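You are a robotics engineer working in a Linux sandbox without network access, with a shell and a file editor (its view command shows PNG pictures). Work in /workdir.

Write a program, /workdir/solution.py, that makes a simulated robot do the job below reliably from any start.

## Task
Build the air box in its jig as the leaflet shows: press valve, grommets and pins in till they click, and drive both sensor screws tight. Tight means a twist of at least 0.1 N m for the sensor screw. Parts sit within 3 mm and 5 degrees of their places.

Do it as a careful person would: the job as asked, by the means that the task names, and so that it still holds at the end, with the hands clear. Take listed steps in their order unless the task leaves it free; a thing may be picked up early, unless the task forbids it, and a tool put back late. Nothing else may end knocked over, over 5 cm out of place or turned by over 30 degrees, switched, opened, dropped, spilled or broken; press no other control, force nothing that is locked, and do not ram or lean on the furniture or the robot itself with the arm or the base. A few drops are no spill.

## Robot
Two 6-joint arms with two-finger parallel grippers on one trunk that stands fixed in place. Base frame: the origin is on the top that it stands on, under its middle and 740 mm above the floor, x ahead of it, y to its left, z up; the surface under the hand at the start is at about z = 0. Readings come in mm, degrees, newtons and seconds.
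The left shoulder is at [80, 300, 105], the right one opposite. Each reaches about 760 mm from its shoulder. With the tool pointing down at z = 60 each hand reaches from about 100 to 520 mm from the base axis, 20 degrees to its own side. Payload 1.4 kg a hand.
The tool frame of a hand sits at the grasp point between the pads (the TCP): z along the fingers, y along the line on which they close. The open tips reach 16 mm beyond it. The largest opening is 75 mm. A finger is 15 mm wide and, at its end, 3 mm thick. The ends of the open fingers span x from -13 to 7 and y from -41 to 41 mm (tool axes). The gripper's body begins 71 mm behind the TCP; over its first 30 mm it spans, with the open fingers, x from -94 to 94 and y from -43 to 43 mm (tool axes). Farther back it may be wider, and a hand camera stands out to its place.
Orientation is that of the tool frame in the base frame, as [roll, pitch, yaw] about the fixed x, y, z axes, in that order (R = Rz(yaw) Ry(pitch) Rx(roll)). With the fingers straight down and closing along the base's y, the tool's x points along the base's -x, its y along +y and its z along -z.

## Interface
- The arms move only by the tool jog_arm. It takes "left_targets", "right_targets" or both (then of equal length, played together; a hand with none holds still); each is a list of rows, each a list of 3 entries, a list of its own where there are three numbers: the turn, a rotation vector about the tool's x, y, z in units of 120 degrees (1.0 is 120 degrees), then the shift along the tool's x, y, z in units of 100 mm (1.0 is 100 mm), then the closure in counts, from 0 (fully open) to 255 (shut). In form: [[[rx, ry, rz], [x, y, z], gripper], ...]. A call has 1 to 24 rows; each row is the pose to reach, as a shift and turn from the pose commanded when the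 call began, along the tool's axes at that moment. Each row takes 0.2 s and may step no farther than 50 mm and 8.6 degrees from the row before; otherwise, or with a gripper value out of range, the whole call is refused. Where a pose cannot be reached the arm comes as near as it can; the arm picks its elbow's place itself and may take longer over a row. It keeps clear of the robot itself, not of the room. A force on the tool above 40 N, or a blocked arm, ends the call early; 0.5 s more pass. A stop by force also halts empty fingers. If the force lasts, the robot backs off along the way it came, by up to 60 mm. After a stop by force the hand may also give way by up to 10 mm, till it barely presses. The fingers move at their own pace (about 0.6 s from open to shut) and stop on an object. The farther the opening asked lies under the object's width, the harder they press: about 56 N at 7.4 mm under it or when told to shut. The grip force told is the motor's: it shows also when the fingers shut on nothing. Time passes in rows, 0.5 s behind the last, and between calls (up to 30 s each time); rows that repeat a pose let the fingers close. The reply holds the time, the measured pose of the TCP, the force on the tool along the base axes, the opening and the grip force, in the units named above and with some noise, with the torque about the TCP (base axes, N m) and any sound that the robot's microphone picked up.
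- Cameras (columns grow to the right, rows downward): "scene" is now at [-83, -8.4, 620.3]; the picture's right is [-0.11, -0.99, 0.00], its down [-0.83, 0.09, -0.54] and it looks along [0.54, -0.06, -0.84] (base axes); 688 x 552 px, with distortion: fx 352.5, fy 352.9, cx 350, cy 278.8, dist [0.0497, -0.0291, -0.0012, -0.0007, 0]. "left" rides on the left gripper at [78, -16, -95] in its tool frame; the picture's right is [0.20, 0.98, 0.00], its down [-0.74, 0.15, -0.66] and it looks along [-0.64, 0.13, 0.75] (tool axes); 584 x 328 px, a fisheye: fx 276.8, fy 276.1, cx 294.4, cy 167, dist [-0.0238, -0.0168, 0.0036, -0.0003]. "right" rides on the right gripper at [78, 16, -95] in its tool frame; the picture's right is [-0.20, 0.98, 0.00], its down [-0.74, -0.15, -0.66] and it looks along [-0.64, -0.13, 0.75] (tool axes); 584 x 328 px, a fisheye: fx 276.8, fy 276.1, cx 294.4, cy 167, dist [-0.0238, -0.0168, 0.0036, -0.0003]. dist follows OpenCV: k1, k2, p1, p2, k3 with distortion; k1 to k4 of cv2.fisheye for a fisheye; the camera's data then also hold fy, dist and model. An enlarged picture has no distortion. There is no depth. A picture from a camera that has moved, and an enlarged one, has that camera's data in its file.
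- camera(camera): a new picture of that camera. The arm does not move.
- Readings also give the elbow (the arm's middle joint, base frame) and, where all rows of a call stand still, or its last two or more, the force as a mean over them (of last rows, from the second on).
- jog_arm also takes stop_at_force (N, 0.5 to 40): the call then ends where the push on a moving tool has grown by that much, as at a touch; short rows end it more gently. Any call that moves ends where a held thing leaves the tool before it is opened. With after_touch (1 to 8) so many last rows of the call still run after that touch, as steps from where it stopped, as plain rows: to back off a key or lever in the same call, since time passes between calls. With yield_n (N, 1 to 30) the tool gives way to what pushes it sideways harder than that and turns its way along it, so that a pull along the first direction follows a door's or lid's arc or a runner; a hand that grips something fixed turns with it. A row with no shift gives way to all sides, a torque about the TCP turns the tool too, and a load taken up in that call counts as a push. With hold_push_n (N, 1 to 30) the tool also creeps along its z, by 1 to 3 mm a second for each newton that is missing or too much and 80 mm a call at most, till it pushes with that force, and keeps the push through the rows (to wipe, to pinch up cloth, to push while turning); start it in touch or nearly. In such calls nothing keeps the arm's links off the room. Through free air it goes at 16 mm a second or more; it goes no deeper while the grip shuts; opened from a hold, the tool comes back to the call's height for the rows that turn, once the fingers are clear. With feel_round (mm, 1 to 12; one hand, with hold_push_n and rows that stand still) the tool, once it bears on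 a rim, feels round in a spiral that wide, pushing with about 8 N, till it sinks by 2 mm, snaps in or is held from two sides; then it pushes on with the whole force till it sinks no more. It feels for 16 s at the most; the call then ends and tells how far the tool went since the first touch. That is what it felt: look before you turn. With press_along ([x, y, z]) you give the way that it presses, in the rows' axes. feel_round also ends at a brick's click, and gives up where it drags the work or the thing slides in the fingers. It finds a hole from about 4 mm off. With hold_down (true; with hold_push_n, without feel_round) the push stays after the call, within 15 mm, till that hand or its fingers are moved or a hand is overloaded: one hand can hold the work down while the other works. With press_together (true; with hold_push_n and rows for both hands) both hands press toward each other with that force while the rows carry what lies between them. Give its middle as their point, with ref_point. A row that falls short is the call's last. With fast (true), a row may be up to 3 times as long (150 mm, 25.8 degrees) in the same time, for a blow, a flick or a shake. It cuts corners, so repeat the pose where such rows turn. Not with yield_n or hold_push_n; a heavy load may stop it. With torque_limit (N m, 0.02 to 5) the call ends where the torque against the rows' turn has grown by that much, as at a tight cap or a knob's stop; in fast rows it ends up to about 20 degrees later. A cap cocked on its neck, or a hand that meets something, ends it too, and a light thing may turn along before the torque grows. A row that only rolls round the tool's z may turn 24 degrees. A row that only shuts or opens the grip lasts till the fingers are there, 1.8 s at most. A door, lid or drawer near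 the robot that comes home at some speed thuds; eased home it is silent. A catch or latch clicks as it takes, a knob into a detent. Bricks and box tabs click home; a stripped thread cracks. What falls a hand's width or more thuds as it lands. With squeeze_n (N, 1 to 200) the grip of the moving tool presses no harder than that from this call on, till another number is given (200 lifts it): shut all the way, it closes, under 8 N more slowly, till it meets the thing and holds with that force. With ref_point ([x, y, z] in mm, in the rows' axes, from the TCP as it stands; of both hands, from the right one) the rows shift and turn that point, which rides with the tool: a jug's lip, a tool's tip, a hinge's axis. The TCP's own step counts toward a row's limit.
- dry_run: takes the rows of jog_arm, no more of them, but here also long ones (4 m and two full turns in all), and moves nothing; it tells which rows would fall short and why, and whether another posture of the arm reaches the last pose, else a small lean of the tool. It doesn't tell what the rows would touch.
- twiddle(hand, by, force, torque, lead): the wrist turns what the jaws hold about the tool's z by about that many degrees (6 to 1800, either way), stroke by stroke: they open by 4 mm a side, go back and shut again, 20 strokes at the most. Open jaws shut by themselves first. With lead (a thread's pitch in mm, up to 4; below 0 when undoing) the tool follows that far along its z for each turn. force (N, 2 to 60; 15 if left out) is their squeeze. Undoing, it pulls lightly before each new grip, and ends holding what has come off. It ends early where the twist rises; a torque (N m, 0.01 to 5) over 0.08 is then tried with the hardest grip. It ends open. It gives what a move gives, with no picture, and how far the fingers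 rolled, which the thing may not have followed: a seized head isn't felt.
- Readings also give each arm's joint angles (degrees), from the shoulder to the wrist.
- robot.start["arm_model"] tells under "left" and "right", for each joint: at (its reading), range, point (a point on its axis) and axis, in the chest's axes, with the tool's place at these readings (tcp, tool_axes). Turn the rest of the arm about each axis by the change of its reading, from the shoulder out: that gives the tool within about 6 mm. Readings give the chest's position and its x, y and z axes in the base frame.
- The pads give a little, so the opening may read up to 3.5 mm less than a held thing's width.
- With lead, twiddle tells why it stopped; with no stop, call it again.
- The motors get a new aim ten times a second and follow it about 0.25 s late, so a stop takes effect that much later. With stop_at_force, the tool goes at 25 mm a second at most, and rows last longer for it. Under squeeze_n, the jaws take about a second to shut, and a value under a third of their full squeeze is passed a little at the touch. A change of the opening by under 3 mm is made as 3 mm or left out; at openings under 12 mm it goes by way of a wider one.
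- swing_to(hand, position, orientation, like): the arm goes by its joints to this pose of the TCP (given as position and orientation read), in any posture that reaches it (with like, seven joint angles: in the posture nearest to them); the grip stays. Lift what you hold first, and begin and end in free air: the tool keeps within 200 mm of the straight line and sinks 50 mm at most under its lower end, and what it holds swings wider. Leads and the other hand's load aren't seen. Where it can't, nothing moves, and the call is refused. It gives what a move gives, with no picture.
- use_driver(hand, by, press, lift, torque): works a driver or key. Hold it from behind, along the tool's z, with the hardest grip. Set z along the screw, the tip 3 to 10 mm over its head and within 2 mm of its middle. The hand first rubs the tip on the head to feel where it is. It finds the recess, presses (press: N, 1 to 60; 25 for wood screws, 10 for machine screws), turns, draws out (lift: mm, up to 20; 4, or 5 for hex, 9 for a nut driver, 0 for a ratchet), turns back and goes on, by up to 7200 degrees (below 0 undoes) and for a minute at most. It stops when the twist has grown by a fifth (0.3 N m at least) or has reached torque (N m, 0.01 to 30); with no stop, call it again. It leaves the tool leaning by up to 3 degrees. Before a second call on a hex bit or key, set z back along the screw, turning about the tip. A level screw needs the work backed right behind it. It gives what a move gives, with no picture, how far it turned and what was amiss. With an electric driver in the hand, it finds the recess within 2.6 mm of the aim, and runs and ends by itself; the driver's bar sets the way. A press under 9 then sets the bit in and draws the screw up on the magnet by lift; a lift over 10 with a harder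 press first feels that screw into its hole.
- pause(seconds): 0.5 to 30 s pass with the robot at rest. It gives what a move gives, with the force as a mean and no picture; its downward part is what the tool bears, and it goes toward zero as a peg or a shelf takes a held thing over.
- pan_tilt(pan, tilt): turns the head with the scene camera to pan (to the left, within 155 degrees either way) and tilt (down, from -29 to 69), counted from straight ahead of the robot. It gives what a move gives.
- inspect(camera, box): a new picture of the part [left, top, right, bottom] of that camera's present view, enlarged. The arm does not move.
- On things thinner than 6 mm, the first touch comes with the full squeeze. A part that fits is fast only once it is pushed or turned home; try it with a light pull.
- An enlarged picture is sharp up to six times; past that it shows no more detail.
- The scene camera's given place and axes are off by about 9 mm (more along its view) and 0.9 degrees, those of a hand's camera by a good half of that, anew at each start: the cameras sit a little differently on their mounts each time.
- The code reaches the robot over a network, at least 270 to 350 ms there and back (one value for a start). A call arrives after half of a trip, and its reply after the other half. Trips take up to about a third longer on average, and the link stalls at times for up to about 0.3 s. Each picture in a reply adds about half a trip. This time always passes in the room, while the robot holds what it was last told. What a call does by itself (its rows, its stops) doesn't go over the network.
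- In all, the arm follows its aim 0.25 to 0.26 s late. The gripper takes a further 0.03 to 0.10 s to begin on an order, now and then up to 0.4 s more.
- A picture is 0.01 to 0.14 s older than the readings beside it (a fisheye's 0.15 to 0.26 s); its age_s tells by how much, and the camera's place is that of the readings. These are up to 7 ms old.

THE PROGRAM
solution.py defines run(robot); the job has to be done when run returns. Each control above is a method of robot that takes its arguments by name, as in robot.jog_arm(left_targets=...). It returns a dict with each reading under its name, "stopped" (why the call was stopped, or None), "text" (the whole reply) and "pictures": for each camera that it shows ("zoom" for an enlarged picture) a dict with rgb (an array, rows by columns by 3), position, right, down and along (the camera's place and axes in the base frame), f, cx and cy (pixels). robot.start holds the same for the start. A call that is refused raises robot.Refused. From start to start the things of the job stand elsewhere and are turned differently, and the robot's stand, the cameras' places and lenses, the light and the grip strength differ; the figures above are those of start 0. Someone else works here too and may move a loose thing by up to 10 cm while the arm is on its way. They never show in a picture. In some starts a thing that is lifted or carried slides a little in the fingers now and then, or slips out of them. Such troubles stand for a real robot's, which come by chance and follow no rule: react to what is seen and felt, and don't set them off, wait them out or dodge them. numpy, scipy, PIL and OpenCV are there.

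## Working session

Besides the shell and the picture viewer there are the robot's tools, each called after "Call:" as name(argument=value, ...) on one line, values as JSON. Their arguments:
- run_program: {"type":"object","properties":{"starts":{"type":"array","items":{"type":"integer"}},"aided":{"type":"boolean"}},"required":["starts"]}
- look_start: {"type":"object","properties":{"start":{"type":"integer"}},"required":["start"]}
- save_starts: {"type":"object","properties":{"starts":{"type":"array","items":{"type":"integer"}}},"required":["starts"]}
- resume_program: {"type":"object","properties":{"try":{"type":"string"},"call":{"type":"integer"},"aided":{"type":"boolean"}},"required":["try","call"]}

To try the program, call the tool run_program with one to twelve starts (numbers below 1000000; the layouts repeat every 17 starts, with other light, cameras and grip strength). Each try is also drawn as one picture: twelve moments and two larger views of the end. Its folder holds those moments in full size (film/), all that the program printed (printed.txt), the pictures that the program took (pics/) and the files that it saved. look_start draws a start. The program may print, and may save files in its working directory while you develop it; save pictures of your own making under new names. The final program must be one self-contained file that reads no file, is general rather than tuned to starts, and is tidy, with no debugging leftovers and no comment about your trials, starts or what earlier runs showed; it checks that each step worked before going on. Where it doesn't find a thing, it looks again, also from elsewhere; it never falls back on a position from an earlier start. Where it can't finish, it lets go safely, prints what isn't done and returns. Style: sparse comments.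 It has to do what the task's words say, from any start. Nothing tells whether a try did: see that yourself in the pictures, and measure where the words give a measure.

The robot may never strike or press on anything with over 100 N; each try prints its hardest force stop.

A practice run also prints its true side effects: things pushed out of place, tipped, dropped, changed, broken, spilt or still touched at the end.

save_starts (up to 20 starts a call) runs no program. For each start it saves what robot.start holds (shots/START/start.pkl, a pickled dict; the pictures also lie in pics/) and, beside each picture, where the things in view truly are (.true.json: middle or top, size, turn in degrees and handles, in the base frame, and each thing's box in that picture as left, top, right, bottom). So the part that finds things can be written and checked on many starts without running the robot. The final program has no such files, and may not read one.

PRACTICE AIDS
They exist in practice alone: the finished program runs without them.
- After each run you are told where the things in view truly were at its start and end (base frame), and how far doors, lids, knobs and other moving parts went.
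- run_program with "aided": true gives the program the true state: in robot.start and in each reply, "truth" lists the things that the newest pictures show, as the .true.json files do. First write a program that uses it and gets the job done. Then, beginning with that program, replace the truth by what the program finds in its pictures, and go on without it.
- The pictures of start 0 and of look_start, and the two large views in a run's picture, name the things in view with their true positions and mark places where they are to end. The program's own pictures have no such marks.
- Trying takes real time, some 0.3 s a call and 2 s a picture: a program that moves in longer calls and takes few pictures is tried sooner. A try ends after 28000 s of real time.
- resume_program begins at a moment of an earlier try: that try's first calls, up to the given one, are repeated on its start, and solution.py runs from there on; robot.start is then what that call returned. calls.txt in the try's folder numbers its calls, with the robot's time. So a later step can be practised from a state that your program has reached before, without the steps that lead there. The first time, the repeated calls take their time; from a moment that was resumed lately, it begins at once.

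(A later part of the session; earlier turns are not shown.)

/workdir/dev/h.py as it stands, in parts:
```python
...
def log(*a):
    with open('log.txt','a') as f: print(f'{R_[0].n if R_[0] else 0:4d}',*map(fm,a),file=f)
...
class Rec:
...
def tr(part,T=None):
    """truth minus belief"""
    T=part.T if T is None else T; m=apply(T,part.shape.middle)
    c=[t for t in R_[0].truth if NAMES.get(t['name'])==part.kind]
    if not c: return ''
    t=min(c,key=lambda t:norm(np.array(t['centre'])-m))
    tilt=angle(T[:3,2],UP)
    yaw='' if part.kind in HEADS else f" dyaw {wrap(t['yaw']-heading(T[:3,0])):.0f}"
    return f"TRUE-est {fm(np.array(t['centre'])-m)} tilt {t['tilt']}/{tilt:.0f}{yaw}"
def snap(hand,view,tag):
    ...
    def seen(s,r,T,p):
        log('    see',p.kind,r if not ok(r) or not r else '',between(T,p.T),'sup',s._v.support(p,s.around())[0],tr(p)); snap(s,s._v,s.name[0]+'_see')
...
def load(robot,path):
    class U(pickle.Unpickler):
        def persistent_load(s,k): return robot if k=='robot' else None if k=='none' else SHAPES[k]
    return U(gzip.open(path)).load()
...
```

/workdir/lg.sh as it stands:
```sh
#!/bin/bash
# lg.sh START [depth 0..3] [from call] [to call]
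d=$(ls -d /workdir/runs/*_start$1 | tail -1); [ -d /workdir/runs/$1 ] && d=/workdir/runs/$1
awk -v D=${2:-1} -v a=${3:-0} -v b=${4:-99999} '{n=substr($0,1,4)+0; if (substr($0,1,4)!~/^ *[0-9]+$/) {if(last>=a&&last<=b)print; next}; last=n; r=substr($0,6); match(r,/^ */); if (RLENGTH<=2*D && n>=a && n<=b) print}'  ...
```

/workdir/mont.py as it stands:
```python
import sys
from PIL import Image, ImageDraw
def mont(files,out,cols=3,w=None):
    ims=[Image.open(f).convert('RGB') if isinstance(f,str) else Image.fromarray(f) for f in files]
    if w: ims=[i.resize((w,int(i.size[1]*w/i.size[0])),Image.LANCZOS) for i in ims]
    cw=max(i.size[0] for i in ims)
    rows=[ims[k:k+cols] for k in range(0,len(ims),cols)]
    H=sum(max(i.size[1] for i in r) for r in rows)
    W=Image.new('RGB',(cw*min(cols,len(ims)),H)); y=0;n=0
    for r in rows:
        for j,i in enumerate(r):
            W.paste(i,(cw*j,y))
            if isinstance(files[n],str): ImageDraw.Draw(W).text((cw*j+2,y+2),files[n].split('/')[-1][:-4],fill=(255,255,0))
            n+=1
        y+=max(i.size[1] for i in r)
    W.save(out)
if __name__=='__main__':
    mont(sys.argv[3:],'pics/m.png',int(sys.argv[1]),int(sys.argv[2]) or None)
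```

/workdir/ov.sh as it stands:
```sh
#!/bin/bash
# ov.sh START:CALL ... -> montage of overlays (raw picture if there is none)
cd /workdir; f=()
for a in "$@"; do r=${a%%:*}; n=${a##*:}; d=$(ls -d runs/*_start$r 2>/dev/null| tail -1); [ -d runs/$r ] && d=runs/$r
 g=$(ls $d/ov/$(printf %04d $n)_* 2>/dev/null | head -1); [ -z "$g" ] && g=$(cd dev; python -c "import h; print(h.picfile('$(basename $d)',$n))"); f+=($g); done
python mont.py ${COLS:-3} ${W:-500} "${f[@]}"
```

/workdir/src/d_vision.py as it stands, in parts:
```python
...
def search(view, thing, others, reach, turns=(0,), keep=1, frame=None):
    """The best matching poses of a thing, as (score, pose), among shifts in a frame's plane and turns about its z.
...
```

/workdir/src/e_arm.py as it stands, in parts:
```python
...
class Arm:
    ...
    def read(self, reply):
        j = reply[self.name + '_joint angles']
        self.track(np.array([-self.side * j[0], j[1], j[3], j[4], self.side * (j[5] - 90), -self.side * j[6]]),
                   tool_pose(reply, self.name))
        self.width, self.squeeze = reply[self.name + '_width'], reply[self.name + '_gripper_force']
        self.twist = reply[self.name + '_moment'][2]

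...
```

```bash
cd /workdir; for s in 204 205 206 208 211 213 216 218 220; do echo "== $s"; grep -B2 -A1 -E "!! Setback|TEXT.*(force|thud)" runs/041_start$s/log.txt | grep -v -E "^--|locate|plan |at persist fit fetch$|no way|survey|found" | sed -E 's/  +/ /g; s/TRUE-est/T-e/' | cut -c1-150 | head -16; done
```

```text
== 204
 334 see filter the filter is not where it was [0.0 0.0 0.0 0.0 0.0 0.0] sup 0.11 T-e [5.5 29.3 1.2] tilt 0/0 dyaw 168
 334 pick -> the filter is not where it was w 27.90
 334 !! Setback: the filter is not where it was
 334 at persist fit fetch pick see_part
== 205
 132 see housing the housing is not where it was [0.0 0.0 0.0 0.0 0.0 0.0] sup 0.09 T-e [-28.1 52.7 0.1] tilt 0/0 dyaw -0
 132 pick -> the housing is not where it was w 19.50
 132 !! Setback: the housing is not where it was
 132 at persist fit fetch pick see_part
 624 settle 1.34
 624 settle 1.34
 625 TEXT ['stopped in row 1 (left hand): the force on the tool passed its limit at 40 N (the readings are from after the stop); the commanded pose is
 627 shut 0.00
 629 pick -> the screw is not where it was w 12.00
 629 !! Setback: the screw is not where it was
 629 at persist fit fetch pick
== 206
 276 TEXT ["right hand out of reach, approached as far as the arm can: row 2 (row 2: the arm would meet the robot's body; short by 3.0 mm and 0.0 degr
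 276 pick -> out of reach w 40.50
 276 !! Setback: out of reach
 276 at persist fit fetch pick line steer play call call
== 208
 77 see screw the screw is not where it was [0.0 0.0 0.0 0.0 0.0 0.0] sup 0.13 T-e [-2.8 -224.4 -0.5] tilt 77/78
 77 !! Setback: the screw is not where it was
 77 at persist take_stock see_part
 401 see cover the cover is not where it was [0.0 0.0 0.0 0.0 0.0 0.0] sup 0.14 T-e [0.1 -0.0 0.6] tilt 0/0 dyaw -0
 401 pick -> the cover is not where it was w 60.30
 401 !! Setback: the cover is not where it was
 401 at persist fit fetch pick see_part
 589 way_in lean 44 aside 0.00 spare 12.00
 591 settle 0.65
 592 TEXT ['stopped in row 4 (right hand): the force on the tool passed its limit at 40 N (the readings are from after the stop); the commanded pose i
 592 pick -> stopped in row 4 (right hand): the force on the tool passed its limit at 40 N (the readings are from after the stop); the commanded pose 
 592 !! Setback: stopped in row 4 (right hand): the force on the tool passed its limit at 40 N (the readings are from after the stop); the commanded p
 592 at persist fit fetch pick line steer play call call
== 211
 426 pick left pin k 44 at [198.6 81.1 8.1] tilt 90
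 429 pick -> the arm would meet the robot w 34.80
 429 !! Setback: the arm would meet the robot
 429 at persist fit fetch pick travel check
== 213
 230 feel_way 1 ray [0.1 -0.8 -0.6] lean 15
 233 settle 0.46
 235 TEXT ['stopped in row 8 (left hand): the force on the tool passed its limit at 40 N (the readings are from after the stop); the commanded pose is
 235 cant [0.2 -0.1 8.9] [-3.0 -5.1 0.2] T-e [-0.2 0.5 -0.8] tilt 6/6 dyaw -0
== 216
 341 see cover [0.9 0.8 1.2 0.0 0.1 -0.2] sup 0.69 T-e [-1.1 -0.6 -1.2] tilt 0/0 dyaw -0
 341 way_in lean 15 aside 0.00 spare 16.00
 343 TEXT ['stopped in row 4 (right hand): the force on the tool passed its limit at 40 N (the readings are from after the stop); the commanded pose i
 343 settle stopped in row 4 (right hand): the force on the tool passed its limit at 40 N (the readings are from after the stop); the commanded pose i
 343 pick -> stopped in row 4 (right hand): the force on the tool passed its limit at 40 N (the readings are from after the stop); the commanded pose 
 343 !! Setback: stopped in row 4 (right hand): the force on the tool passed its limit at 40 N (the readings are from after the stop); the commanded p
 343 at persist fit fetch pick settle steer play call call
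 654 shut 0.00
 656 pick -> the sensor is not where it was w 12.00
 656 !! Setback: the sensor is not where it was
 656 at persist fit fetch pick
== 218
 321 TEXT ["left hand out of reach, approached as far as the arm can: row 2 (row 2: the arm would meet the robot's body; short by 7.0 mm and 0.0 degre
 321 pick -> out of reach w 40.60
 321 !! Setback: out of reach
 321 at persist fit fetch pick line steer play call call
 679 stir [-0.5 1.5 4.6] [0.8 0.4 -0.5] T-e [1.1 -1.0 1.3] tilt 0/1
 679 felt [-0.4 1.7 5.2] P 0.99 err [0.0 -1.1 -0.0]
 682 TEXT ['stopped in row 4 (right hand): the force on the tool passed its limit at 44 N (the readings are from after the stop); the commanded pose i
 682 press 30 True [0.3 1.0 2.4] [0.5 0.5 -0.5] T-e [0.3 -1.6 0.5] tilt 0/1
== 220
 131 see pin the pin is not where it was [0.0 0.0 0.0 0.0 0.0 0.0] sup 0.00 T-e [41.3 -38.5 0.0] tilt 90/90
 131 pick -> the pin is not where it was w 27.60
 131 !! Setback: the pin is not where it was
 131 at persist fit make_room clear_away fetch pick see_part
```

```bash
cd /workdir; python3 - <<'E'
import re,glob,collections
host=dict(housing='jig',valve='hou',grommet='hou',filter='hou',cover='hou',pin='cov',sensor='cov',screw='cov')
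st=collections.defaultdict(list)
for f in sorted(glob.glob('runs/038_*/log.txt')+glob.glob('runs/041_*/log.txt')):
    kind=None; seen=[]
    for l in open(f):
        m=re.search(r'  insert (\w+)',l)
        if m: kind=m[1]; seen=[]
        if ' locate ' in l and kind: seen.append(dict((a,float(b)) for a,b in re.findall(r'([a-z]{3})(\d\.\d\d)',l)))
        if re.search(r'feel_way \d',l) and kind:
            s=max([d.get(host[kind],0) for d in seen],default=0); st[kind].append((s,f[5:17],l[:4])); seen=[]
for k,v in st.items(): print(k,len(v),sorted(v)[:4])
E
grep -n "def support" -A12 src/d_vision.py
```

```text
housing 24 [(0, '038_start173', ' 156'), (0, '041_start207', ' 164'), (0, '041_start211', ' 185'), (0.78, '041_start208', ' 218')]
valve 24 [(0.6, '038_start175', ' 249'), (0.61, '041_start213', ' 266'), (0.65, '041_start207', ' 198'), (0.66, '041_start214', ' 225')]
grommet 71 [(0.61, '038_start175', ' 370'), (0.61, '041_start216', ' 300'), (0.65, '038_start174', ' 283'), (0.65, '041_start204', ' 313')]
filter 24 [(0, '038_start173', ' 294'), (0, '038_start174', ' 311'), (0, '038_start175', ' 396'), (0, '038_start179', ' 432')]
cover 24 [(0, '038_start172', ' 416'), (0, '038_start176', ' 382'), (0, '038_start179', ' 461'), (0, '038_start183', ' 409')]
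pin 87 [(0, '041_start206', ' 531'), (0, '041_start206', ' 593'), (0, '041_start206', ' 678'), (0, '041_start214', ' 501')]
sensor 20 [(0.54, '038_start183', ' 627'), (0.68, '038_start179', ' 721'), (0.7, '041_start218', ' 719'), (0.71, '041_start205', ' 597')]
screw 42 [(0.7, '038_start183', ' 733'), (0.75, '041_start205', ' 671'), (0.77, '041_start208', ' 767'), (0.78, '038_start172', ' 629')]
122:    def support(self, thing, others=(), within=1.5):
123-        """The share of a thing's visible edges that the picture bears out, and how many points that is of."""
124-        points, tangents = self.visible(thing, others)
125-        if len(points) < 8:
126-            return 0., len(points)
127-        within = max(within, .45 * self.scale(thing.middle))
128-        offsets, strength = self.nearest_edges(
129-            *self.normals(apply(thing.T, points), tangents @ thing.T[:3, :3].T), within)
130-        return float(np.mean(np.minimum(1, 2.5 * strength) * (np.abs(offsets) < within))), len(points)
131-
132-
133-def grid(reach, step):
134-    n = max(1, math.ceil(reach / step))
```

```bash
cd /workdir; CW=140 ./lg.sh 206 3 436 540 | grep -v -E "plan |settle|way_in|shut" | head -75; ./ov.sh 206:436 206:455 206:531
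```

```text
 436 locate r [0.1 -0.1 -0.2 0.1 -0.0 0.0] jig0.71 rac0.88 hou0.77 cov0.73
 436 gauge pin True [-0.1 -0.1 9.2 -0.9 -0.6 -0.0] sup 0.70 T-e [1.3 1.3 -5.0] tilt 17/1
 436 push_down right pin 36 9.20
 440 locate r [0.4 -0.1 0.2 -0.2 0.0 -0.2] jig0.94 rac0.94 hou0.67 cov0.73
 444 stir [-0.3 -8.5 -10.7] [-2.2 -0.9 -0.3] 
 445 press 36 False [-2.5 -17.0 -11.8] [-2.5 0.6 0.3] 
 450 locate r [-1.3 0.2 0.2 0.1 -0.1 0.3] jig0.81 rac0.91 sta0.94 hou0.75 cov0.85
 451 locate r [0.1 -0.0 0.0 0.0 0.0 -0.0] jig0.78 hou0.81 cov0.88
 451 gauge pin True [2.3 1.7 4.5 -9.4 2.1 -0.2] sup 0.85 T-e [-1.0 -0.3 -0.3] tilt 16/10
 454 locate r [0.0 -0.3 -0.0 -0.1 -0.0 -0.1] jig0.71 rac0.95 hou0.84 cov0.85
 455 locate r [0.1 -0.0 -0.1 0.0 0.0 0.0] jig0.71 rac0.89 hou0.80 cov0.73
 455 gauge pin True [-0.3 -0.1 9.1 -1.1 -0.0 -0.0] sup 0.74 T-e [1.4 1.4 -5.0] tilt 16/1
 455 push_down right pin 44 9.13
 458 locate r [-0.0 -0.2 0.0 -0.1 0.1 -0.1] jig0.80 rac0.94 hou0.69 cov0.81
 461 stir [-1.5 5.5 -5.4] [1.2 0.3 0.5] 
 467 TEXT ['heard: snap'] 
 467 press 44 True [-29.6 -5.3 -32.7] [-4.4 9.6 0.0] snap 
 469 STEP 9 fit the pin robot 972s real 1401s cpu 142s mem 309
 469 pick right pin k 18 at [406.3 -425.9 7.9] tilt 90
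 473 locate r [0.1 -0.6 0.3 -0.0 -0.1 -0.1] jig1.00 sta0.81
 473 see pin [-0.1 0.9 -0.1 -0.2 -0.1 0.9] sup 0.96 T-e [-0.2 -1.0 0.2] tilt 90/89
 479 locate r [-1.0 -0.2 -0.5 0.0 -0.4 0.1] jig1.00 sta0.85
 480 grip [-0.5 -0.2 -0.5 0.0 0.6 -0.4] sup 0.93 w 14.60 T-e [0.5 0.8 0.7] tilt 91/90
 480 locate r [0.0 0.0 0.0 0.0 0.0 0.0]
 480 set_down [153.5 112.0 8.0] tilt 90
 484 locate r [-1.8 0.5 -0.0 -0.0 -0.0 0.2] jig0.55 rac0.84
 485 grip [-0.1 -0.0 0.1 0.0 0.1 -0.1] sup 0.94 w 14.60 T-e [-0.2 -0.2 -0.8] tilt 91/90
 485 locate r [0.0 0.0 -0.0 -0.0 -0.0 -0.0] rac0.88
 490 locate r [1.6 -0.8 0.7 0.0 -0.0 -0.1] jig0.65 rac0.85
 490 see pin [2.9 -0.3 -0.0 0.0 -0.1 -0.3] sup 0.82 T-e [0.1 0.3 0.0] tilt 90/90
 494 calibrate left
 499 eye 0.98 [-6.4 3.1 3.5 -0.1 0.1 0.1]
 499 locate l [4.7 -0.9 4.1 1.3 -1.2 -1.7] jig0.73 rac0.97
 502 eye 0.94 [-6.5 3.0 3.5 -0.2 0.2 0.1]
 502 locate l [0.4 -1.4 -1.6 0.8 0.2 -0.1] jig0.86 rac0.94 sta0.88
 506 eye 1.00 [-6.7 3.0 3.4 -0.2 0.2 0.1]
 506 locate l [1.2 0.4 0.1 -0.2 -0.2 0.0] jig0.68 rac0.94
 509 eye 0.99 [-6.8 3.0 3.3 -0.2 0.3 0.1]
 509 locate l [-0.5 -0.6 0.9 -0.2 0.1 -0.1] jig0.94 rac0.97
 509 pick left pin k 23 at [154.9 111.7 8.0] tilt 90
 513 locate l [-0.1 0.1 -0.1 -0.1 -0.0 0.1] rac0.88
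 513 see pin [-0.7 -0.2 0.0 0.0 0.2 0.2] sup 0.90 T-e [0.8 0.5 -0.0] tilt 90/90
 522 locate l [0.3 -0.0 -0.0 -0.0 -0.1 0.1] rac0.94
 523 grip [1.1 0.1 0.3 0.1 0.7 -0.3] sup 0.97 w 14.40 T-e [0.1 0.3 -0.3] tilt 89/90
 523 locate l [0.0 0.0 0.0 0.0 0.0 0.0]
 523 insert pin tilt 0
 527 locate l [0.0 0.0 0.0 0.0 0.0 0.0]
 528 grip [-0.1 0.1 -0.2 -0.1 -0.1 0.2] sup 0.86 w 14.40 T-e [0.3 1.4 0.8] tilt 3/3
 528 locate l [0.0 0.0 0.0 0.0 0.0 0.0]
 530 locate l [0.0 0.0 0.0 0.0 0.0 0.0]
 531 grip [0.0 0.0 0.0 -0.0 0.1 0.0] sup 0.79 w 14.40 T-e [-0.6 1.2 2.6] tilt 2/2
 531 locate l [0.0 0.0 0.0 0.0 0.0 0.0]
 531 feel_way 1 ray [0.1 -1.0 0.1] lean 60
 537 tap [10.7 -11.8 27.0] [-2.3 -5.3 -2.7] T-e [0.7 2.0 3.7] tilt 6/6
 538 stir [20.1 -14.7 11.6] [0.1 -1.2 1.2] T-e [1.3 1.5 4.1] tilt 4/1
 539 stir [23.3 -17.5 10.3] [-1.6 -0.6 -0.7] T-e [1.0 0.9 5.4] tilt 6/2
 539 felt [23.3 -17.7 10.9] P 0.05 err [-0.0 0.7 1.2]
```

View /workdir/pics/m.png

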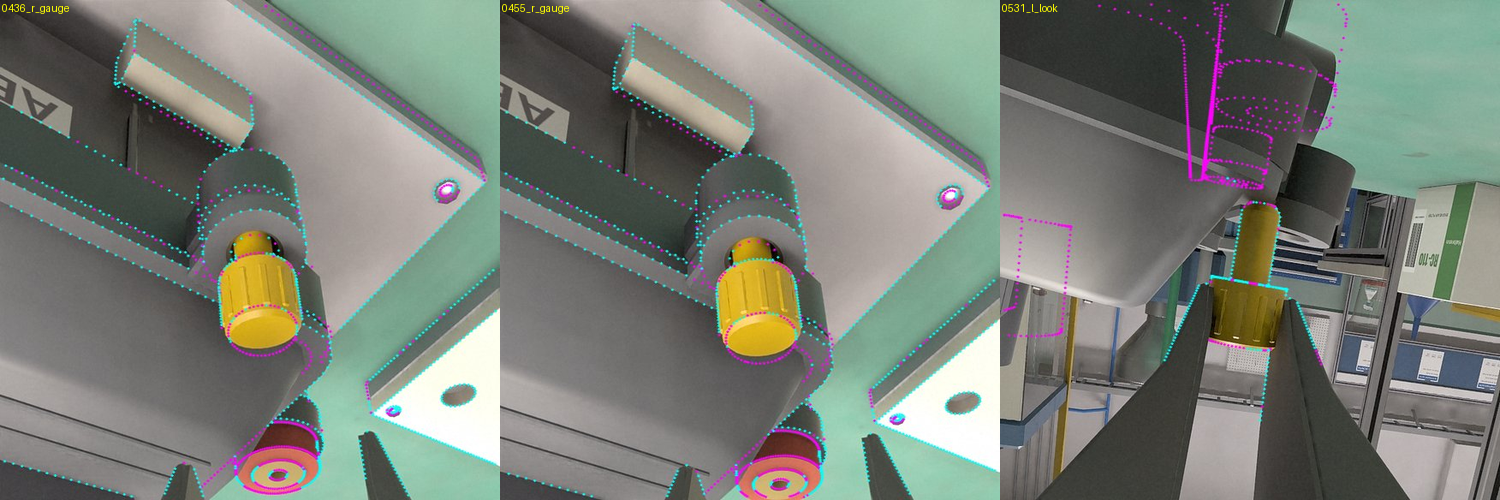

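```bash
cd /workdir; CW=140 ./lg.sh 206 3 539 720 | grep -v -E "plan |settle|way_in|shut|grip|locate . \[0.0 0.0 0.0 0.0 0.0 0.0\]$" | head -70; python3 - <<'E'
import pickle,glob
last=None
for f in sorted(glob.glob('/workdir/runs/041_start206/st/*.pkl')):
    n=int(f[-8:-4])
    if 400<n<800:
        d=pickle.load(open(f,'rb'))
        x=[(t['name'][8:11],t['centre'],t['yaw'],t['tilt']) for t in d['truth'] if 'compact' in t['name']]
        if x!=last and x: print(n,x); last=x
E
```

```text
 539 stir [23.3 -17.5 10.3] [-1.6 -0.6 -0.7] T-e [1.0 0.9 5.4] tilt 6/2
 539 felt [23.3 -17.7 10.9] P 0.05 err [-0.0 0.7 1.2]
 545 tap [-1.8 2.5 13.4] [0.1 1.4 -0.1] T-e [2.6 2.4 2.4] tilt 3/2
 546 stir [3.9 -0.2 11.0] [-1.0 -0.8 0.3] T-e [0.4 0.9 4.8] tilt 5/1
 547 stir [1.8 -2.4 11.9] [-1.7 0.4 -1.1] T-e [2.3 1.9 3.9] tilt 5/2
 547 felt [1.8 -4.8 11.3] P 0.06 err [-0.1 0.9 2.6]
 553 tap [-1.9 1.5 16.1] [-0.2 -0.4 -0.5] T-e [-0.1 0.6 1.8] tilt 3/0
 554 stir [1.7 -0.8 13.5] [-0.8 -0.3 0.8] T-e [-0.7 -0.3 4.4] tilt 4/1
 555 stir [-0.3 -4.0 13.4] [-2.3 0.3 -1.5] T-e [2.2 1.6 4.4] tilt 5/2
 555 felt [0.9 -1.6 10.8] P 0.02 err [-0.8 1.4 4.1]
 560 tap [-0.1 0.1 18.4] [-0.4 1.3 1.8] T-e [0.5 1.2 2.0] tilt 3/2
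 561 stir [-0.9 -3.6 16.8] [-1.5 -0.4 -1.0] T-e [1.7 1.7 3.7] tilt 5/1
 561 felt [-0.5 -9.5 12.6] P 0.00 err [-0.5 2.1 4.0]
 567 tap [-0.1 -0.4 16.3] [-0.1 1.0 1.4] T-e [1.2 1.6 2.4] tilt 3/1
 568 stir [-1.5 -3.6 14.7] [-1.7 0.1 -1.2] T-e [2.8 2.4 4.0] tilt 4/2
 568 felt [0.3 -1.2 11.3] P 0.00 err [-1.3 0.7 4.1]
 574 tap [-0.4 0.2 16.2] [-0.2 1.3 0.9] T-e [0.5 1.4 1.8] tilt 3/1
 575 stir [3.0 -2.0 14.4] [-0.8 -0.8 0.1] T-e [0.6 0.4 3.6] tilt 4/1
 575 felt [5.8 -7.1 10.7] P 0.00 err [-1.4 3.2 4.3]
 581 tap [-0.4 0.2 18.6] [-0.5 -2.0 -1.6] T-e [-0.3 1.0 1.7] tilt 4/2
 582 stir [1.9 -0.5 16.5] [-0.3 -0.4 0.7] T-e [0.0 0.8 3.8] tilt 3/0
 583 stir [1.4 -2.1 16.3] [-1.8 -0.3 -1.2] T-e [1.4 1.0 4.0] tilt 4/2
 583 felt [1.8 -7.9 12.3] P 0.00 err [-0.3 0.6 4.0]
 586 tap [0.3 0.1 16.8] [0.2 0.2 0.9] T-e [1.3 2.0 1.9] tilt 2/0
 587 stir [-1.3 -4.0 15.1] [-1.5 -0.6 -1.3] T-e [2.0 2.7 3.6] tilt 4/2
 587 felt [0.3 -1.5 11.7] P 0.00 err [-0.9 -0.4 4.0]
 587 feel_way -> False False
 589 locate l [0.6 0.1 -3.2 0.1 0.1 -0.0] jig0.64
 593 feel_way 1.40 ray [0.1 -1.0 0.0] lean 57
 598 tap [0.8 -0.7 12.8] [0.1 0.0 -0.2] T-e [-0.2 1.1 3.8] tilt 1/0
 599 stir [1.6 0.0 11.9] [0.2 0.2 0.6] T-e [-1.1 0.4 4.7] tilt 1/1
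 599 felt [-4.8 0.2 12.5] P 0.01 err [-0.1 0.9 1.4]
 603 tap [0.1 0.3 13.7] [0.2 0.7 0.8] T-e [1.0 2.1 4.2] tilt 1/1
 604 stir [-0.4 -0.3 13.0] [-0.6 -0.7 -0.3] T-e [0.8 1.5 4.9] tilt 1/1
 604 felt [-0.4 -1.0 12.4] P 0.04 err [-0.3 1.5 2.4]
 610 tap [-0.9 0.1 16.1] [0.4 -0.7 -0.7] T-e [-1.0 0.7 3.2] tilt 1/1
 611 stir [-1.3 -0.1 15.5] [-0.9 0.1 0.1] T-e [0.2 0.6 3.8] tilt 0/1
 611 felt [-1.1 -4.2 13.5] P 0.00 err [-0.7 1.4 2.7]
 616 tap [-0.4 0.2 15.3] [0.3 0.3 0.3] T-e [0.5 1.0 3.9] tilt 1/1
 617 stir [-1.6 -1.5 14.5] [-0.8 -0.7 -0.7] T-e [1.9 2.4 4.6] tilt 1/1
 617 felt [-1.6 1.0 12.6] P 0.00 err [-0.9 1.5 2.9]
 621 tap [-0.4 -0.4 17.1] [0.1 -0.8 -0.2] T-e [0.1 0.4 3.5] tilt 1/1
 622 stir [0.6 -0.8 11.0] [-0.7 0.3 -0.2] T-e [-0.2 0.6 4.6] tilt 0/1
 623 stir [1.5 -1.9 7.4] [-0.1 -0.6 -0.1] T-e [0.2 0.8 4.2] tilt 1/0
 624 stir [0.4 -2.8 5.4] [-1.0 0.3 -0.4] T-e [1.1 1.5 4.2] tilt 1/1
 625 stir [2.7 -2.6 4.2] [-0.4 -0.5 0.1] T-e [-0.1 1.4 4.4] tilt 1/0
 625 felt [3.3 -10.0 1.9] P 0.95 err [-2.9 7.8 3.3]
 627 TEXT ['heard: snap'] 
 627 press 30 True [0.2 -1.1 -3.7] [0.3 0.8 0.2] snap T-e [1.2 0.2 8.3] tilt 0/1
 627 feel_way -> True True
 629 STEP 10 fit the pin robot 1357s real 2434s cpu 183s mem 327
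 629 pick left pin k 49 at [164.3 -136.8 8.0] tilt 90
 633 locate l [0.2 -0.2 -0.7 -0.3 0.1 -0.6] jig0.95 sta0.96
 633 see pin [0.9 0.9 0.1 0.1 -0.1 -0.1] sup 0.91 T-e [-1.2 -1.1 -0.1] tilt 90/90
 641 locate l [2.1 0.2 -0.0 -0.0 -0.0 0.2] jig0.90 sta0.99
 642 set_down [262.9 429.1 8.0] tilt 90
 646 locate l [-0.3 0.5 -1.6 -0.6 0.0 -0.0] jig0.81 rac0.94
 654 locate l [-0.2 -0.0 -0.1 -0.0 0.1 -0.0] jig0.76 rac0.94
 654 see pin [2.7 -1.7 0.1 0.3 0.3 -1.2] sup 0.79 T-e [-1.7 -0.3 -0.1] tilt 90/90
 654 pick left pin k 24 at [266.7 426.3 8.1] tilt 90
 658 see pin [-1.4 -0.2 -0.0 -0.2 -0.2 0.0] sup 0.88 T-e [-0.3 -0.1 -0.1] tilt 90/90
 670 insert pin tilt 0
 674 locate l [-1.9 -0.3 0.8 -0.1 -0.0 -0.1] jig0.79 sta0.93
 675 locate l [0.1 -0.1 -0.2 -0.0 -0.0 -0.0] sta0.90
 677 locate l [1.3 0.2 0.1 -0.1 0.0 0.1] jig0.79 sta0.93
 678 locate l [0.0 -0.0 -0.1 -0.0 0.0 0.0] sta0.91
 678 feel_way 1 ray [0.6 -0.8 -0.1] lean 52
 684 tap [0.2 -3.8 23.0] [-0.8 -2.1 -2.7] T-e [-2.0 0.7 1.4] tilt 2/2
 685 stir [-0.3 -4.0 22.2] [-0.6 -0.2 0.3] T-e [-0.9 0.9 2.1] tilt 0/1
 685 felt [-0.3 -3.9 22.8] P 0.00 err [1.0 -2.4 -2.3]
416 [('hou', [337.0, -199.0, 47.0], -91.0, 0), ('cov', [335.0, -199.0, 115.0], -91.0, 0)]
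473 [('hou', [343.0, -210.0, 61.0], -102.0, 10), ('cov', [330.0, -203.0, 127.0], -102.0, 10)]
527 [('hou', [347.0, -212.0, 63.0], -101.0, 1), ('cov', [344.0, -211.0, 130.0], -101.0, 1)]
530 [('hou', [344.0, -210.0, 61.0], -102.0, 8), ('cov', [332.0, -205.0, 128.0], -102.0, 8)]
531 [('hou', [344.0, -210.0, 61.0], -102.0, 9), ('cov', [332.0, -205.0, 128.0], -102.0, 9)]
589 [('hou', [334.0, -209.0, 63.0], -98.0, 0), ('cov', [332.0, -209.0, 131.0], -98.0, 0)]
633 [('hou', [335.0, -206.0, 58.0], -93.0, 6), ('cov', [337.0, -201.0, 125.0], -93.0, 6)]
674 [('hou', [336.0, -206.0, 57.0], -91.0, 4), ('cov', [334.0, -201.0, 124.0], -92.0, 4)]
720 [('hou', [336.0, -200.0, 47.0], -90.0, 0), ('cov', [336.0, -199.0, 115.0], -90.0, 0)]
759 [('hou', [337.0, -199.0, 47.0], -90.0, 0), ('cov', [335.0, -198.0, 115.0], -90.0, 0)]
794 [('hou', [336.0, -199.0, 47.0], -90.0, 0), ('cov', [334.0, -199.0, 115.0], -90.0, 0)]
```

```bash
cd /workdir; python3 - <<'E'
import re,glob
for f in sorted(glob.glob('runs/038_*/log.txt')+glob.glob('runs/041_*/log.txt')):
    L=open(f).read().splitlines(); step=0; out=[]; lean=0; prev=0; mode=''; felt=''
    for l in L:
        m=re.search(r'STEP (\d+)',l)
        if m: step=int(m[1])
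        if not 8<=step<=11 or not l[:4].strip().isdigit(): continue
        n=int(l[:4])
        m=re.search(r'feel_way \d.*lean (\d+)',l)
        if m: lean=m[1]; mode='g'
        if 'push_down' in l: mode='P'
        m=re.search(r' stir \[(.*?)\]',l)
        if m: felt=m[1]; prev=n
        m=re.search(r' press (\S+) (\w+) \[(.*?)\] \[.*?\]\s*(snap)?.*?(tilt (\S+))?$',l)
        if m:
            if m[4] and mode=='g': out.append(f'{step}:L{lean}/{n-prev}')
            else: out.append(f'\n     {step}{mode} L{lean} steps{n-prev} from[{felt}] to[{m[3]}] {m[4] or "NO"} {m[6] or ""};')
    print(f[5:17],*out)
E
```

```text
038_start170
038_start172 8:L66/3 9:L65/3 10:L45/2 11:L61/3
038_start173 8:L45/3 
     9g L56 steps5 from[0.0 -2.8 4.7] to[-3.3 0.3 -2.9] NO 0/2; 
     9P L56 steps1 from[-3.2 -2.6 -2.5] to[-2.7 -0.4 -1.1] snap ; 10:L50/2 11:L56/3
038_start174
038_start175 8:L50/2 9:L61/3 10:L54/3 11:L66/2
038_start176 8:L50/3 9:L55/4 10:L54/2 11:L66/2
038_start178 
     8g L72 steps3 from[0.9 0.5 2.5] to[-0.1 2.8 -3.1] NO 1/1; 
     8P L72 steps1 from[1.0 0.0 -0.4] to[0.8 0.4 0.9] snap ; 9:L55/3 10:L53/2 11:L55/3
038_start179 
     8g L45 steps4 from[1.5 1.1 3.0] to[-1.8 0.7 -5.1] NO 1/1; 
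     8P L45 steps2 from[0.2 -0.1 -2.0] to[-0.3 -0.3 -1.0] snap ; 9:L45/3 10:L45/2 11:L55/3
038_start181 8:L55/4 9:L45/4 10:L45/2 
     11g L71 steps5 from[0.0 -0.3 9.8] to[-1.4 2.8 -8.0] NO 1/2; 
     11P L71 steps2 from[-1.1 -1.2 -2.5] to[-1.8 -1.4 -1.3] snap ;
038_start183 
     8g L69 steps5 from[0.9 0.8 6.5] to[-2.0 -3.0 -4.6] NO 2/2; 
     8P L69 steps2 from[0.1 0.1 -0.0] to[-0.9 0.6 -0.2] snap ; 9:L55/3 
     10g L75 steps4 from[-0.4 -1.2 4.3] to[-2.1 1.4 -0.5] NO 0/1; 
     10P L75 steps2 from[0.7 -3.3 -1.3] to[-0.1 -1.7 -1.9] snap ; 11:L52/2
038_start185 8:L53/2 9:L45/3 10:L75/3 11:L45/3
038_start186 8:L55/2 9:L59/3 10:L55/3 11:L53/3
041_start204 
     8g L70 steps5 from[-0.8 -1.7 4.9] to[-2.3 4.1 -8.5] NO 1/3; 
     8P L70 steps2 from[-0.3 -1.2 -0.9] to[-1.8 -1.0 -0.6] snap ; 9:L53/3 10:L45/2 11:L54/2
041_start205 8:L66/2 
     9g L45 steps5 from[-1.4 -1.5 5.5] to[-3.8 2.1 -12.3] NO 0/2; 
     9P L45 steps2 from[0.1 -0.2 -1.3] to[-1.1 1.4 -2.8] snap ; 
     10g L80 steps5 from[0.9 0.4 2.2] to[-1.2 -1.9 -5.4] NO 0/2; 
     10P L80 steps1 from[0.0 -0.5 -1.9] to[-0.9 -0.4 0.0] snap ; 11:L55/2
041_start206 
     8g L69 steps5 from[1.5 -0.6 4.0] to[-0.0 -0.1 -2.6] NO 2/1; 
     8P L69 steps4 from[2.9 3.3 -2.8] to[2.3 3.4 -1.7] NO ; 
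     8P L69 steps1 from[-0.3 -8.5 -10.7] to[-2.5 -17.0 -11.8] NO ; 
     8P L69 steps6 from[-1.5 5.5 -5.4] to[-29.6 -5.3 -32.7] snap ; 9:L57/2 10:L52/2 11:L45/2
041_start207 8:L45/3 
     9g L52 steps5 from[-0.6 0.2 4.1] to[-4.8 2.0 -4.5] NO 0/2; 
     9P L52 steps2 from[-0.4 0.0 -3.1] to[-0.6 -0.6 -1.4] snap ; 10:L65/2 11:L54/4
041_start208 8:L53/3 9:L54/3 10:L59/3 
     11g L52 steps5 from[1.6 0.3 2.0] to[-1.4 -2.4 -5.8] NO 2/2; 
     11P L52 steps2 from[-1.5 -0.0 -1.0] to[-1.3 -0.0 -1.6] snap ;
041_start211 8:L53/1 9:L53/2 10:L55/2 11:L55/2
041_start213 8:L56/2 9:L46/3 10:L45/2 11:L55/2
041_start214 
     8g L52 steps5 from[4.5 -3.0 2.3] to[-6.7 -2.4 -12.0] NO 18/3; 
     8g L55 steps1 from[-3.2 3.7 -4.4] to[-9.3 11.1 -18.1] NO 2/2;
041_start216 
     8g L60 steps4 from[4.0 1.8 3.9] to[1.0 5.2 -5.5] NO 10/2; 
     8P L60 steps2 from[-0.7 -1.8 -0.8] to[-2.1 -3.0 -1.0] snap ; 9:L65/3 10:L52/3 11:L54/3
041_start217 
     8g L69 steps5 from[-1.1 -1.9 4.5] to[-2.9 4.3 -8.8] NO 1/2; 
     8P L69 steps2 from[0.7 -3.1 -1.2] to[-0.0 -1.5 -1.2] snap ; 9:L55/2 10:L60/2 11:L55/2
041_start218 8:L71/3 9:L55/3 10:L52/3 
     11g L65 steps3 from[-0.5 1.5 4.6] to[0.3 1.0 2.4] NO 0/1; 
     11P L65 steps2 from[-1.5 0.4 -2.3] to[-2.1 -0.2 -1.1] snap ;
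041_start220 8:L48/3 9:L79/3 
     10g L53 steps5 from[-0.1 1.0 8.9] to[-3.7 4.1 -3.8] NO 1/2; 
     10P L53 steps1 from[0.3 0.4 -0.3] to[0.1 0.3 1.2] snap ; 11:L52/2
```

```bash
cd /workdir; sed -n 133,246p src/d_vision.py; grep -n "^def " src/a_geom.py
```

```text
def grid(reach, step):
    n = max(1, math.ceil(reach / step))
    g = np.array(list(itertools.product(np.arange(-n, n + 1) * step, repeat=2)), float)
    return g[norm(g, axis=1) <= reach + step / 2]


def edge_rows(view, thing, points, tangents, sigma):
    """Weighted residuals of a thing's edges, and how they change with a shift of each point."""
    world = apply(thing.T, points)
    pixels, normals = view.normals(world, tangents @ thing.T[:3, :3].T)
    offsets, strength = view.nearest_edges(pixels, normals, sigma)
    p = apply(inv(view.T), world)
    rate = np.c_[normals, -np.sum(normals * p[:, :2], 1) / p[:, 2]] * view.f / p[:, 2:] @ view.T[:3, :3].T
    gap = max(thing.shape.step * view.scale(world.mean(0)), 1.)
    weight = strength / (1 + (offsets / (.6 * sigma)) ** 2) ** 2 * min(1., gap / 12) / (.5 + .1 * sigma ** 2)
    return world, rate, offsets, weight


def refine(pairs, free, others=(), sigmas=(5, 3, 3, 1.5, 1.5, 1), means=None):
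    """Moves the free views and things so that each (view, thing) pair agrees; gives the joint covariance.

    A list among the free ones holds views from the same camera pose.
    """
    groups = [x if isinstance(x, list) else [x] for x in free]
    free = [group[0] for group in groups]
    start = means or [x.T for x in free]
    prior = np.zeros((6 * len(free),) * 2)
    for k, x in enumerate(free):
        prior[6 * k:6 * k + 6, 6 * k:6 * k + 6] = np.linalg.inv(x.cov + 1e-8 * np.eye(6))
    H = prior
    for n, sigma in enumerate(sigmas):
        if n in (0, len(sigmas) // 2):
            edges = [view.visible(thing, others) for view, thing in pairs]
        H, g = prior.copy(), prior @ np.concatenate([between(x.T, T) for x, T in zip(free, start)])
        for (view, thing), (points, tangents) in zip(pairs, edges):
            if len(points) < 5:
                continue
            world, rate, offsets, weight = edge_rows(view, thing, points, tangents, sigma)
            J = np.zeros((len(points), len(H)))
            for k, x in enumerate(free):
                sign = (thing in groups[k]) - (view in groups[k])
                if sign:
                    J[:, 6 * k:6 * k + 6] = sign * np.c_[rate, np.cross(world - x.T[:3, 3], rate) * DEG]
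            H += J.T @ (J * weight[:, None])
            g += J.T @ (weight * offsets)
        for group, d in zip(groups, np.linalg.solve(H, g).reshape(-1, 6)):
            for x in group:
                x.T = nudged(x.T, d)
    return np.linalg.inv(H)


def search(view, thing, others, reach, turns=(0,), keep=1, frame=None):
    """The best matching poses of a thing, as (score, pose), among shifts in a frame's plane and turns about its z.

    Without a frame, the shifts are level and the turns are about the thing's middle.
    """
    start, found = thing.T, []
    frame = pose(thing.middle) if frame is None else frame
    scale = view.scale(thing.middle)
    step = max(2.5 / scale, reach / 10)
    shifts = grid(reach, step) @ frame[:3, :2].T
    for turn in turns:
        thing.T = frame @ pose(R=rz(turn)) @ inv(frame) @ start
        points, tangents = view.visible(thing, others, 150, -int(reach * scale))
        scores = view.scores(apply(thing.T, points), tangents @ thing.T[:3, :3].T, shifts, max(2, round(.7 * step * scale)))
        scores -= .02 * norm(shifts, axis=1) / reach
        found.append((scores.max(), shifted(thing.T, shifts[scores.argmax()])))
    thing.T = start
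    return sorted(found, key=lambda c: -c[0])[:keep]


def best_of(found, count):
    return [x for _, x in sorted(found, key=lambda c: -c[0])[:count]]


def aim_view(view, things, others, reach, rolls=(0,)):
    """Turns a view's camera so that known things fall on their edges; reach is in degrees."""
    pixels = reach * DEG * view.f
    step = max(3., pixels / 14)
    shifts, start, found = grid(pixels, step), view.T, []
    parts = [(t, *view.visible(t, others, 250, -int(pixels))) for t in things]
    points = np.vstack([apply(t.T, p) for t, p, _ in parts])
    tangents = np.vstack([u @ t.T[:3, :3].T for t, _, u in parts])
    if len(points) < 20:
        return 0.
    stride = 1 + len(points) // 400
    centre = np.r_[(view.size / 2 - view.c) / view.f, 1]
    for roll in rolls:
        view.T = start @ pose(R=rot(unit(centre) * roll))
        scores = view.scores(points[::stride], tangents[::stride], shifts, max(2, round(.7 * step)), True)
        moved = centre + np.r_[shifts[scores.argmax()] / view.f, 0]
        found.append((scores.max(), view.T @ pose(R=turn_onto(moved, centre))))
    score, view.T = max(found, key=lambda c: c[0])
    return score


def fit_best(view, thing, others, starts, bias=0.):
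    """Refines a thing from each of these poses and keeps the one that the picture bears out best.

    With a bias, a pose that lies far from the first one has to be that much better for each mm or degree.
    """
    results, wide = [], max(1, min(view.scale(thing.middle) / 4, thing.shape.radius / 8))
    for thing.T in starts:
        refine([(view, thing)], [thing], others, (3 * wide, 3 * wide, 2 * wide, 1.5 * math.sqrt(wide), 1.5, 1))
        results.append((*view.support(thing, others), thing.T))
    enough = max(count for _, count, _ in results) / 2 + 1
    results = [(support * min(1, count / enough), T) for support, count, T in results]
    support, thing.T = max(results, key=lambda r: r[0] - bias * min(10, norm(between(starts[0], r[1]))))
    return support


def scattered(T, cov, count):
    rng = np.random.default_rng(0)
    return [T] + [nudged(T, d) for d in rng.multivariate_normal(np.zeros(6), cov, count)]
22:def rot(vector):
26:def rotvec(R):
30:def rx(a):
35:def ry(a):
40:def rz(a):
45:def pose(p=(0, 0, 0), R=None):
53:def inv(T):
57:def apply(T, points):
61:def unit(v):
65:def wrap(a):
69:def shifted(T, v):
73:def raised(T, height):
77:def nudged(T, d):
82:def between(A, B):
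87:def angle(u, v):
91:def turn_onto(u, v):
95:def heading(v):
99:def spread(sigmas, R=np.eye(3)):
```

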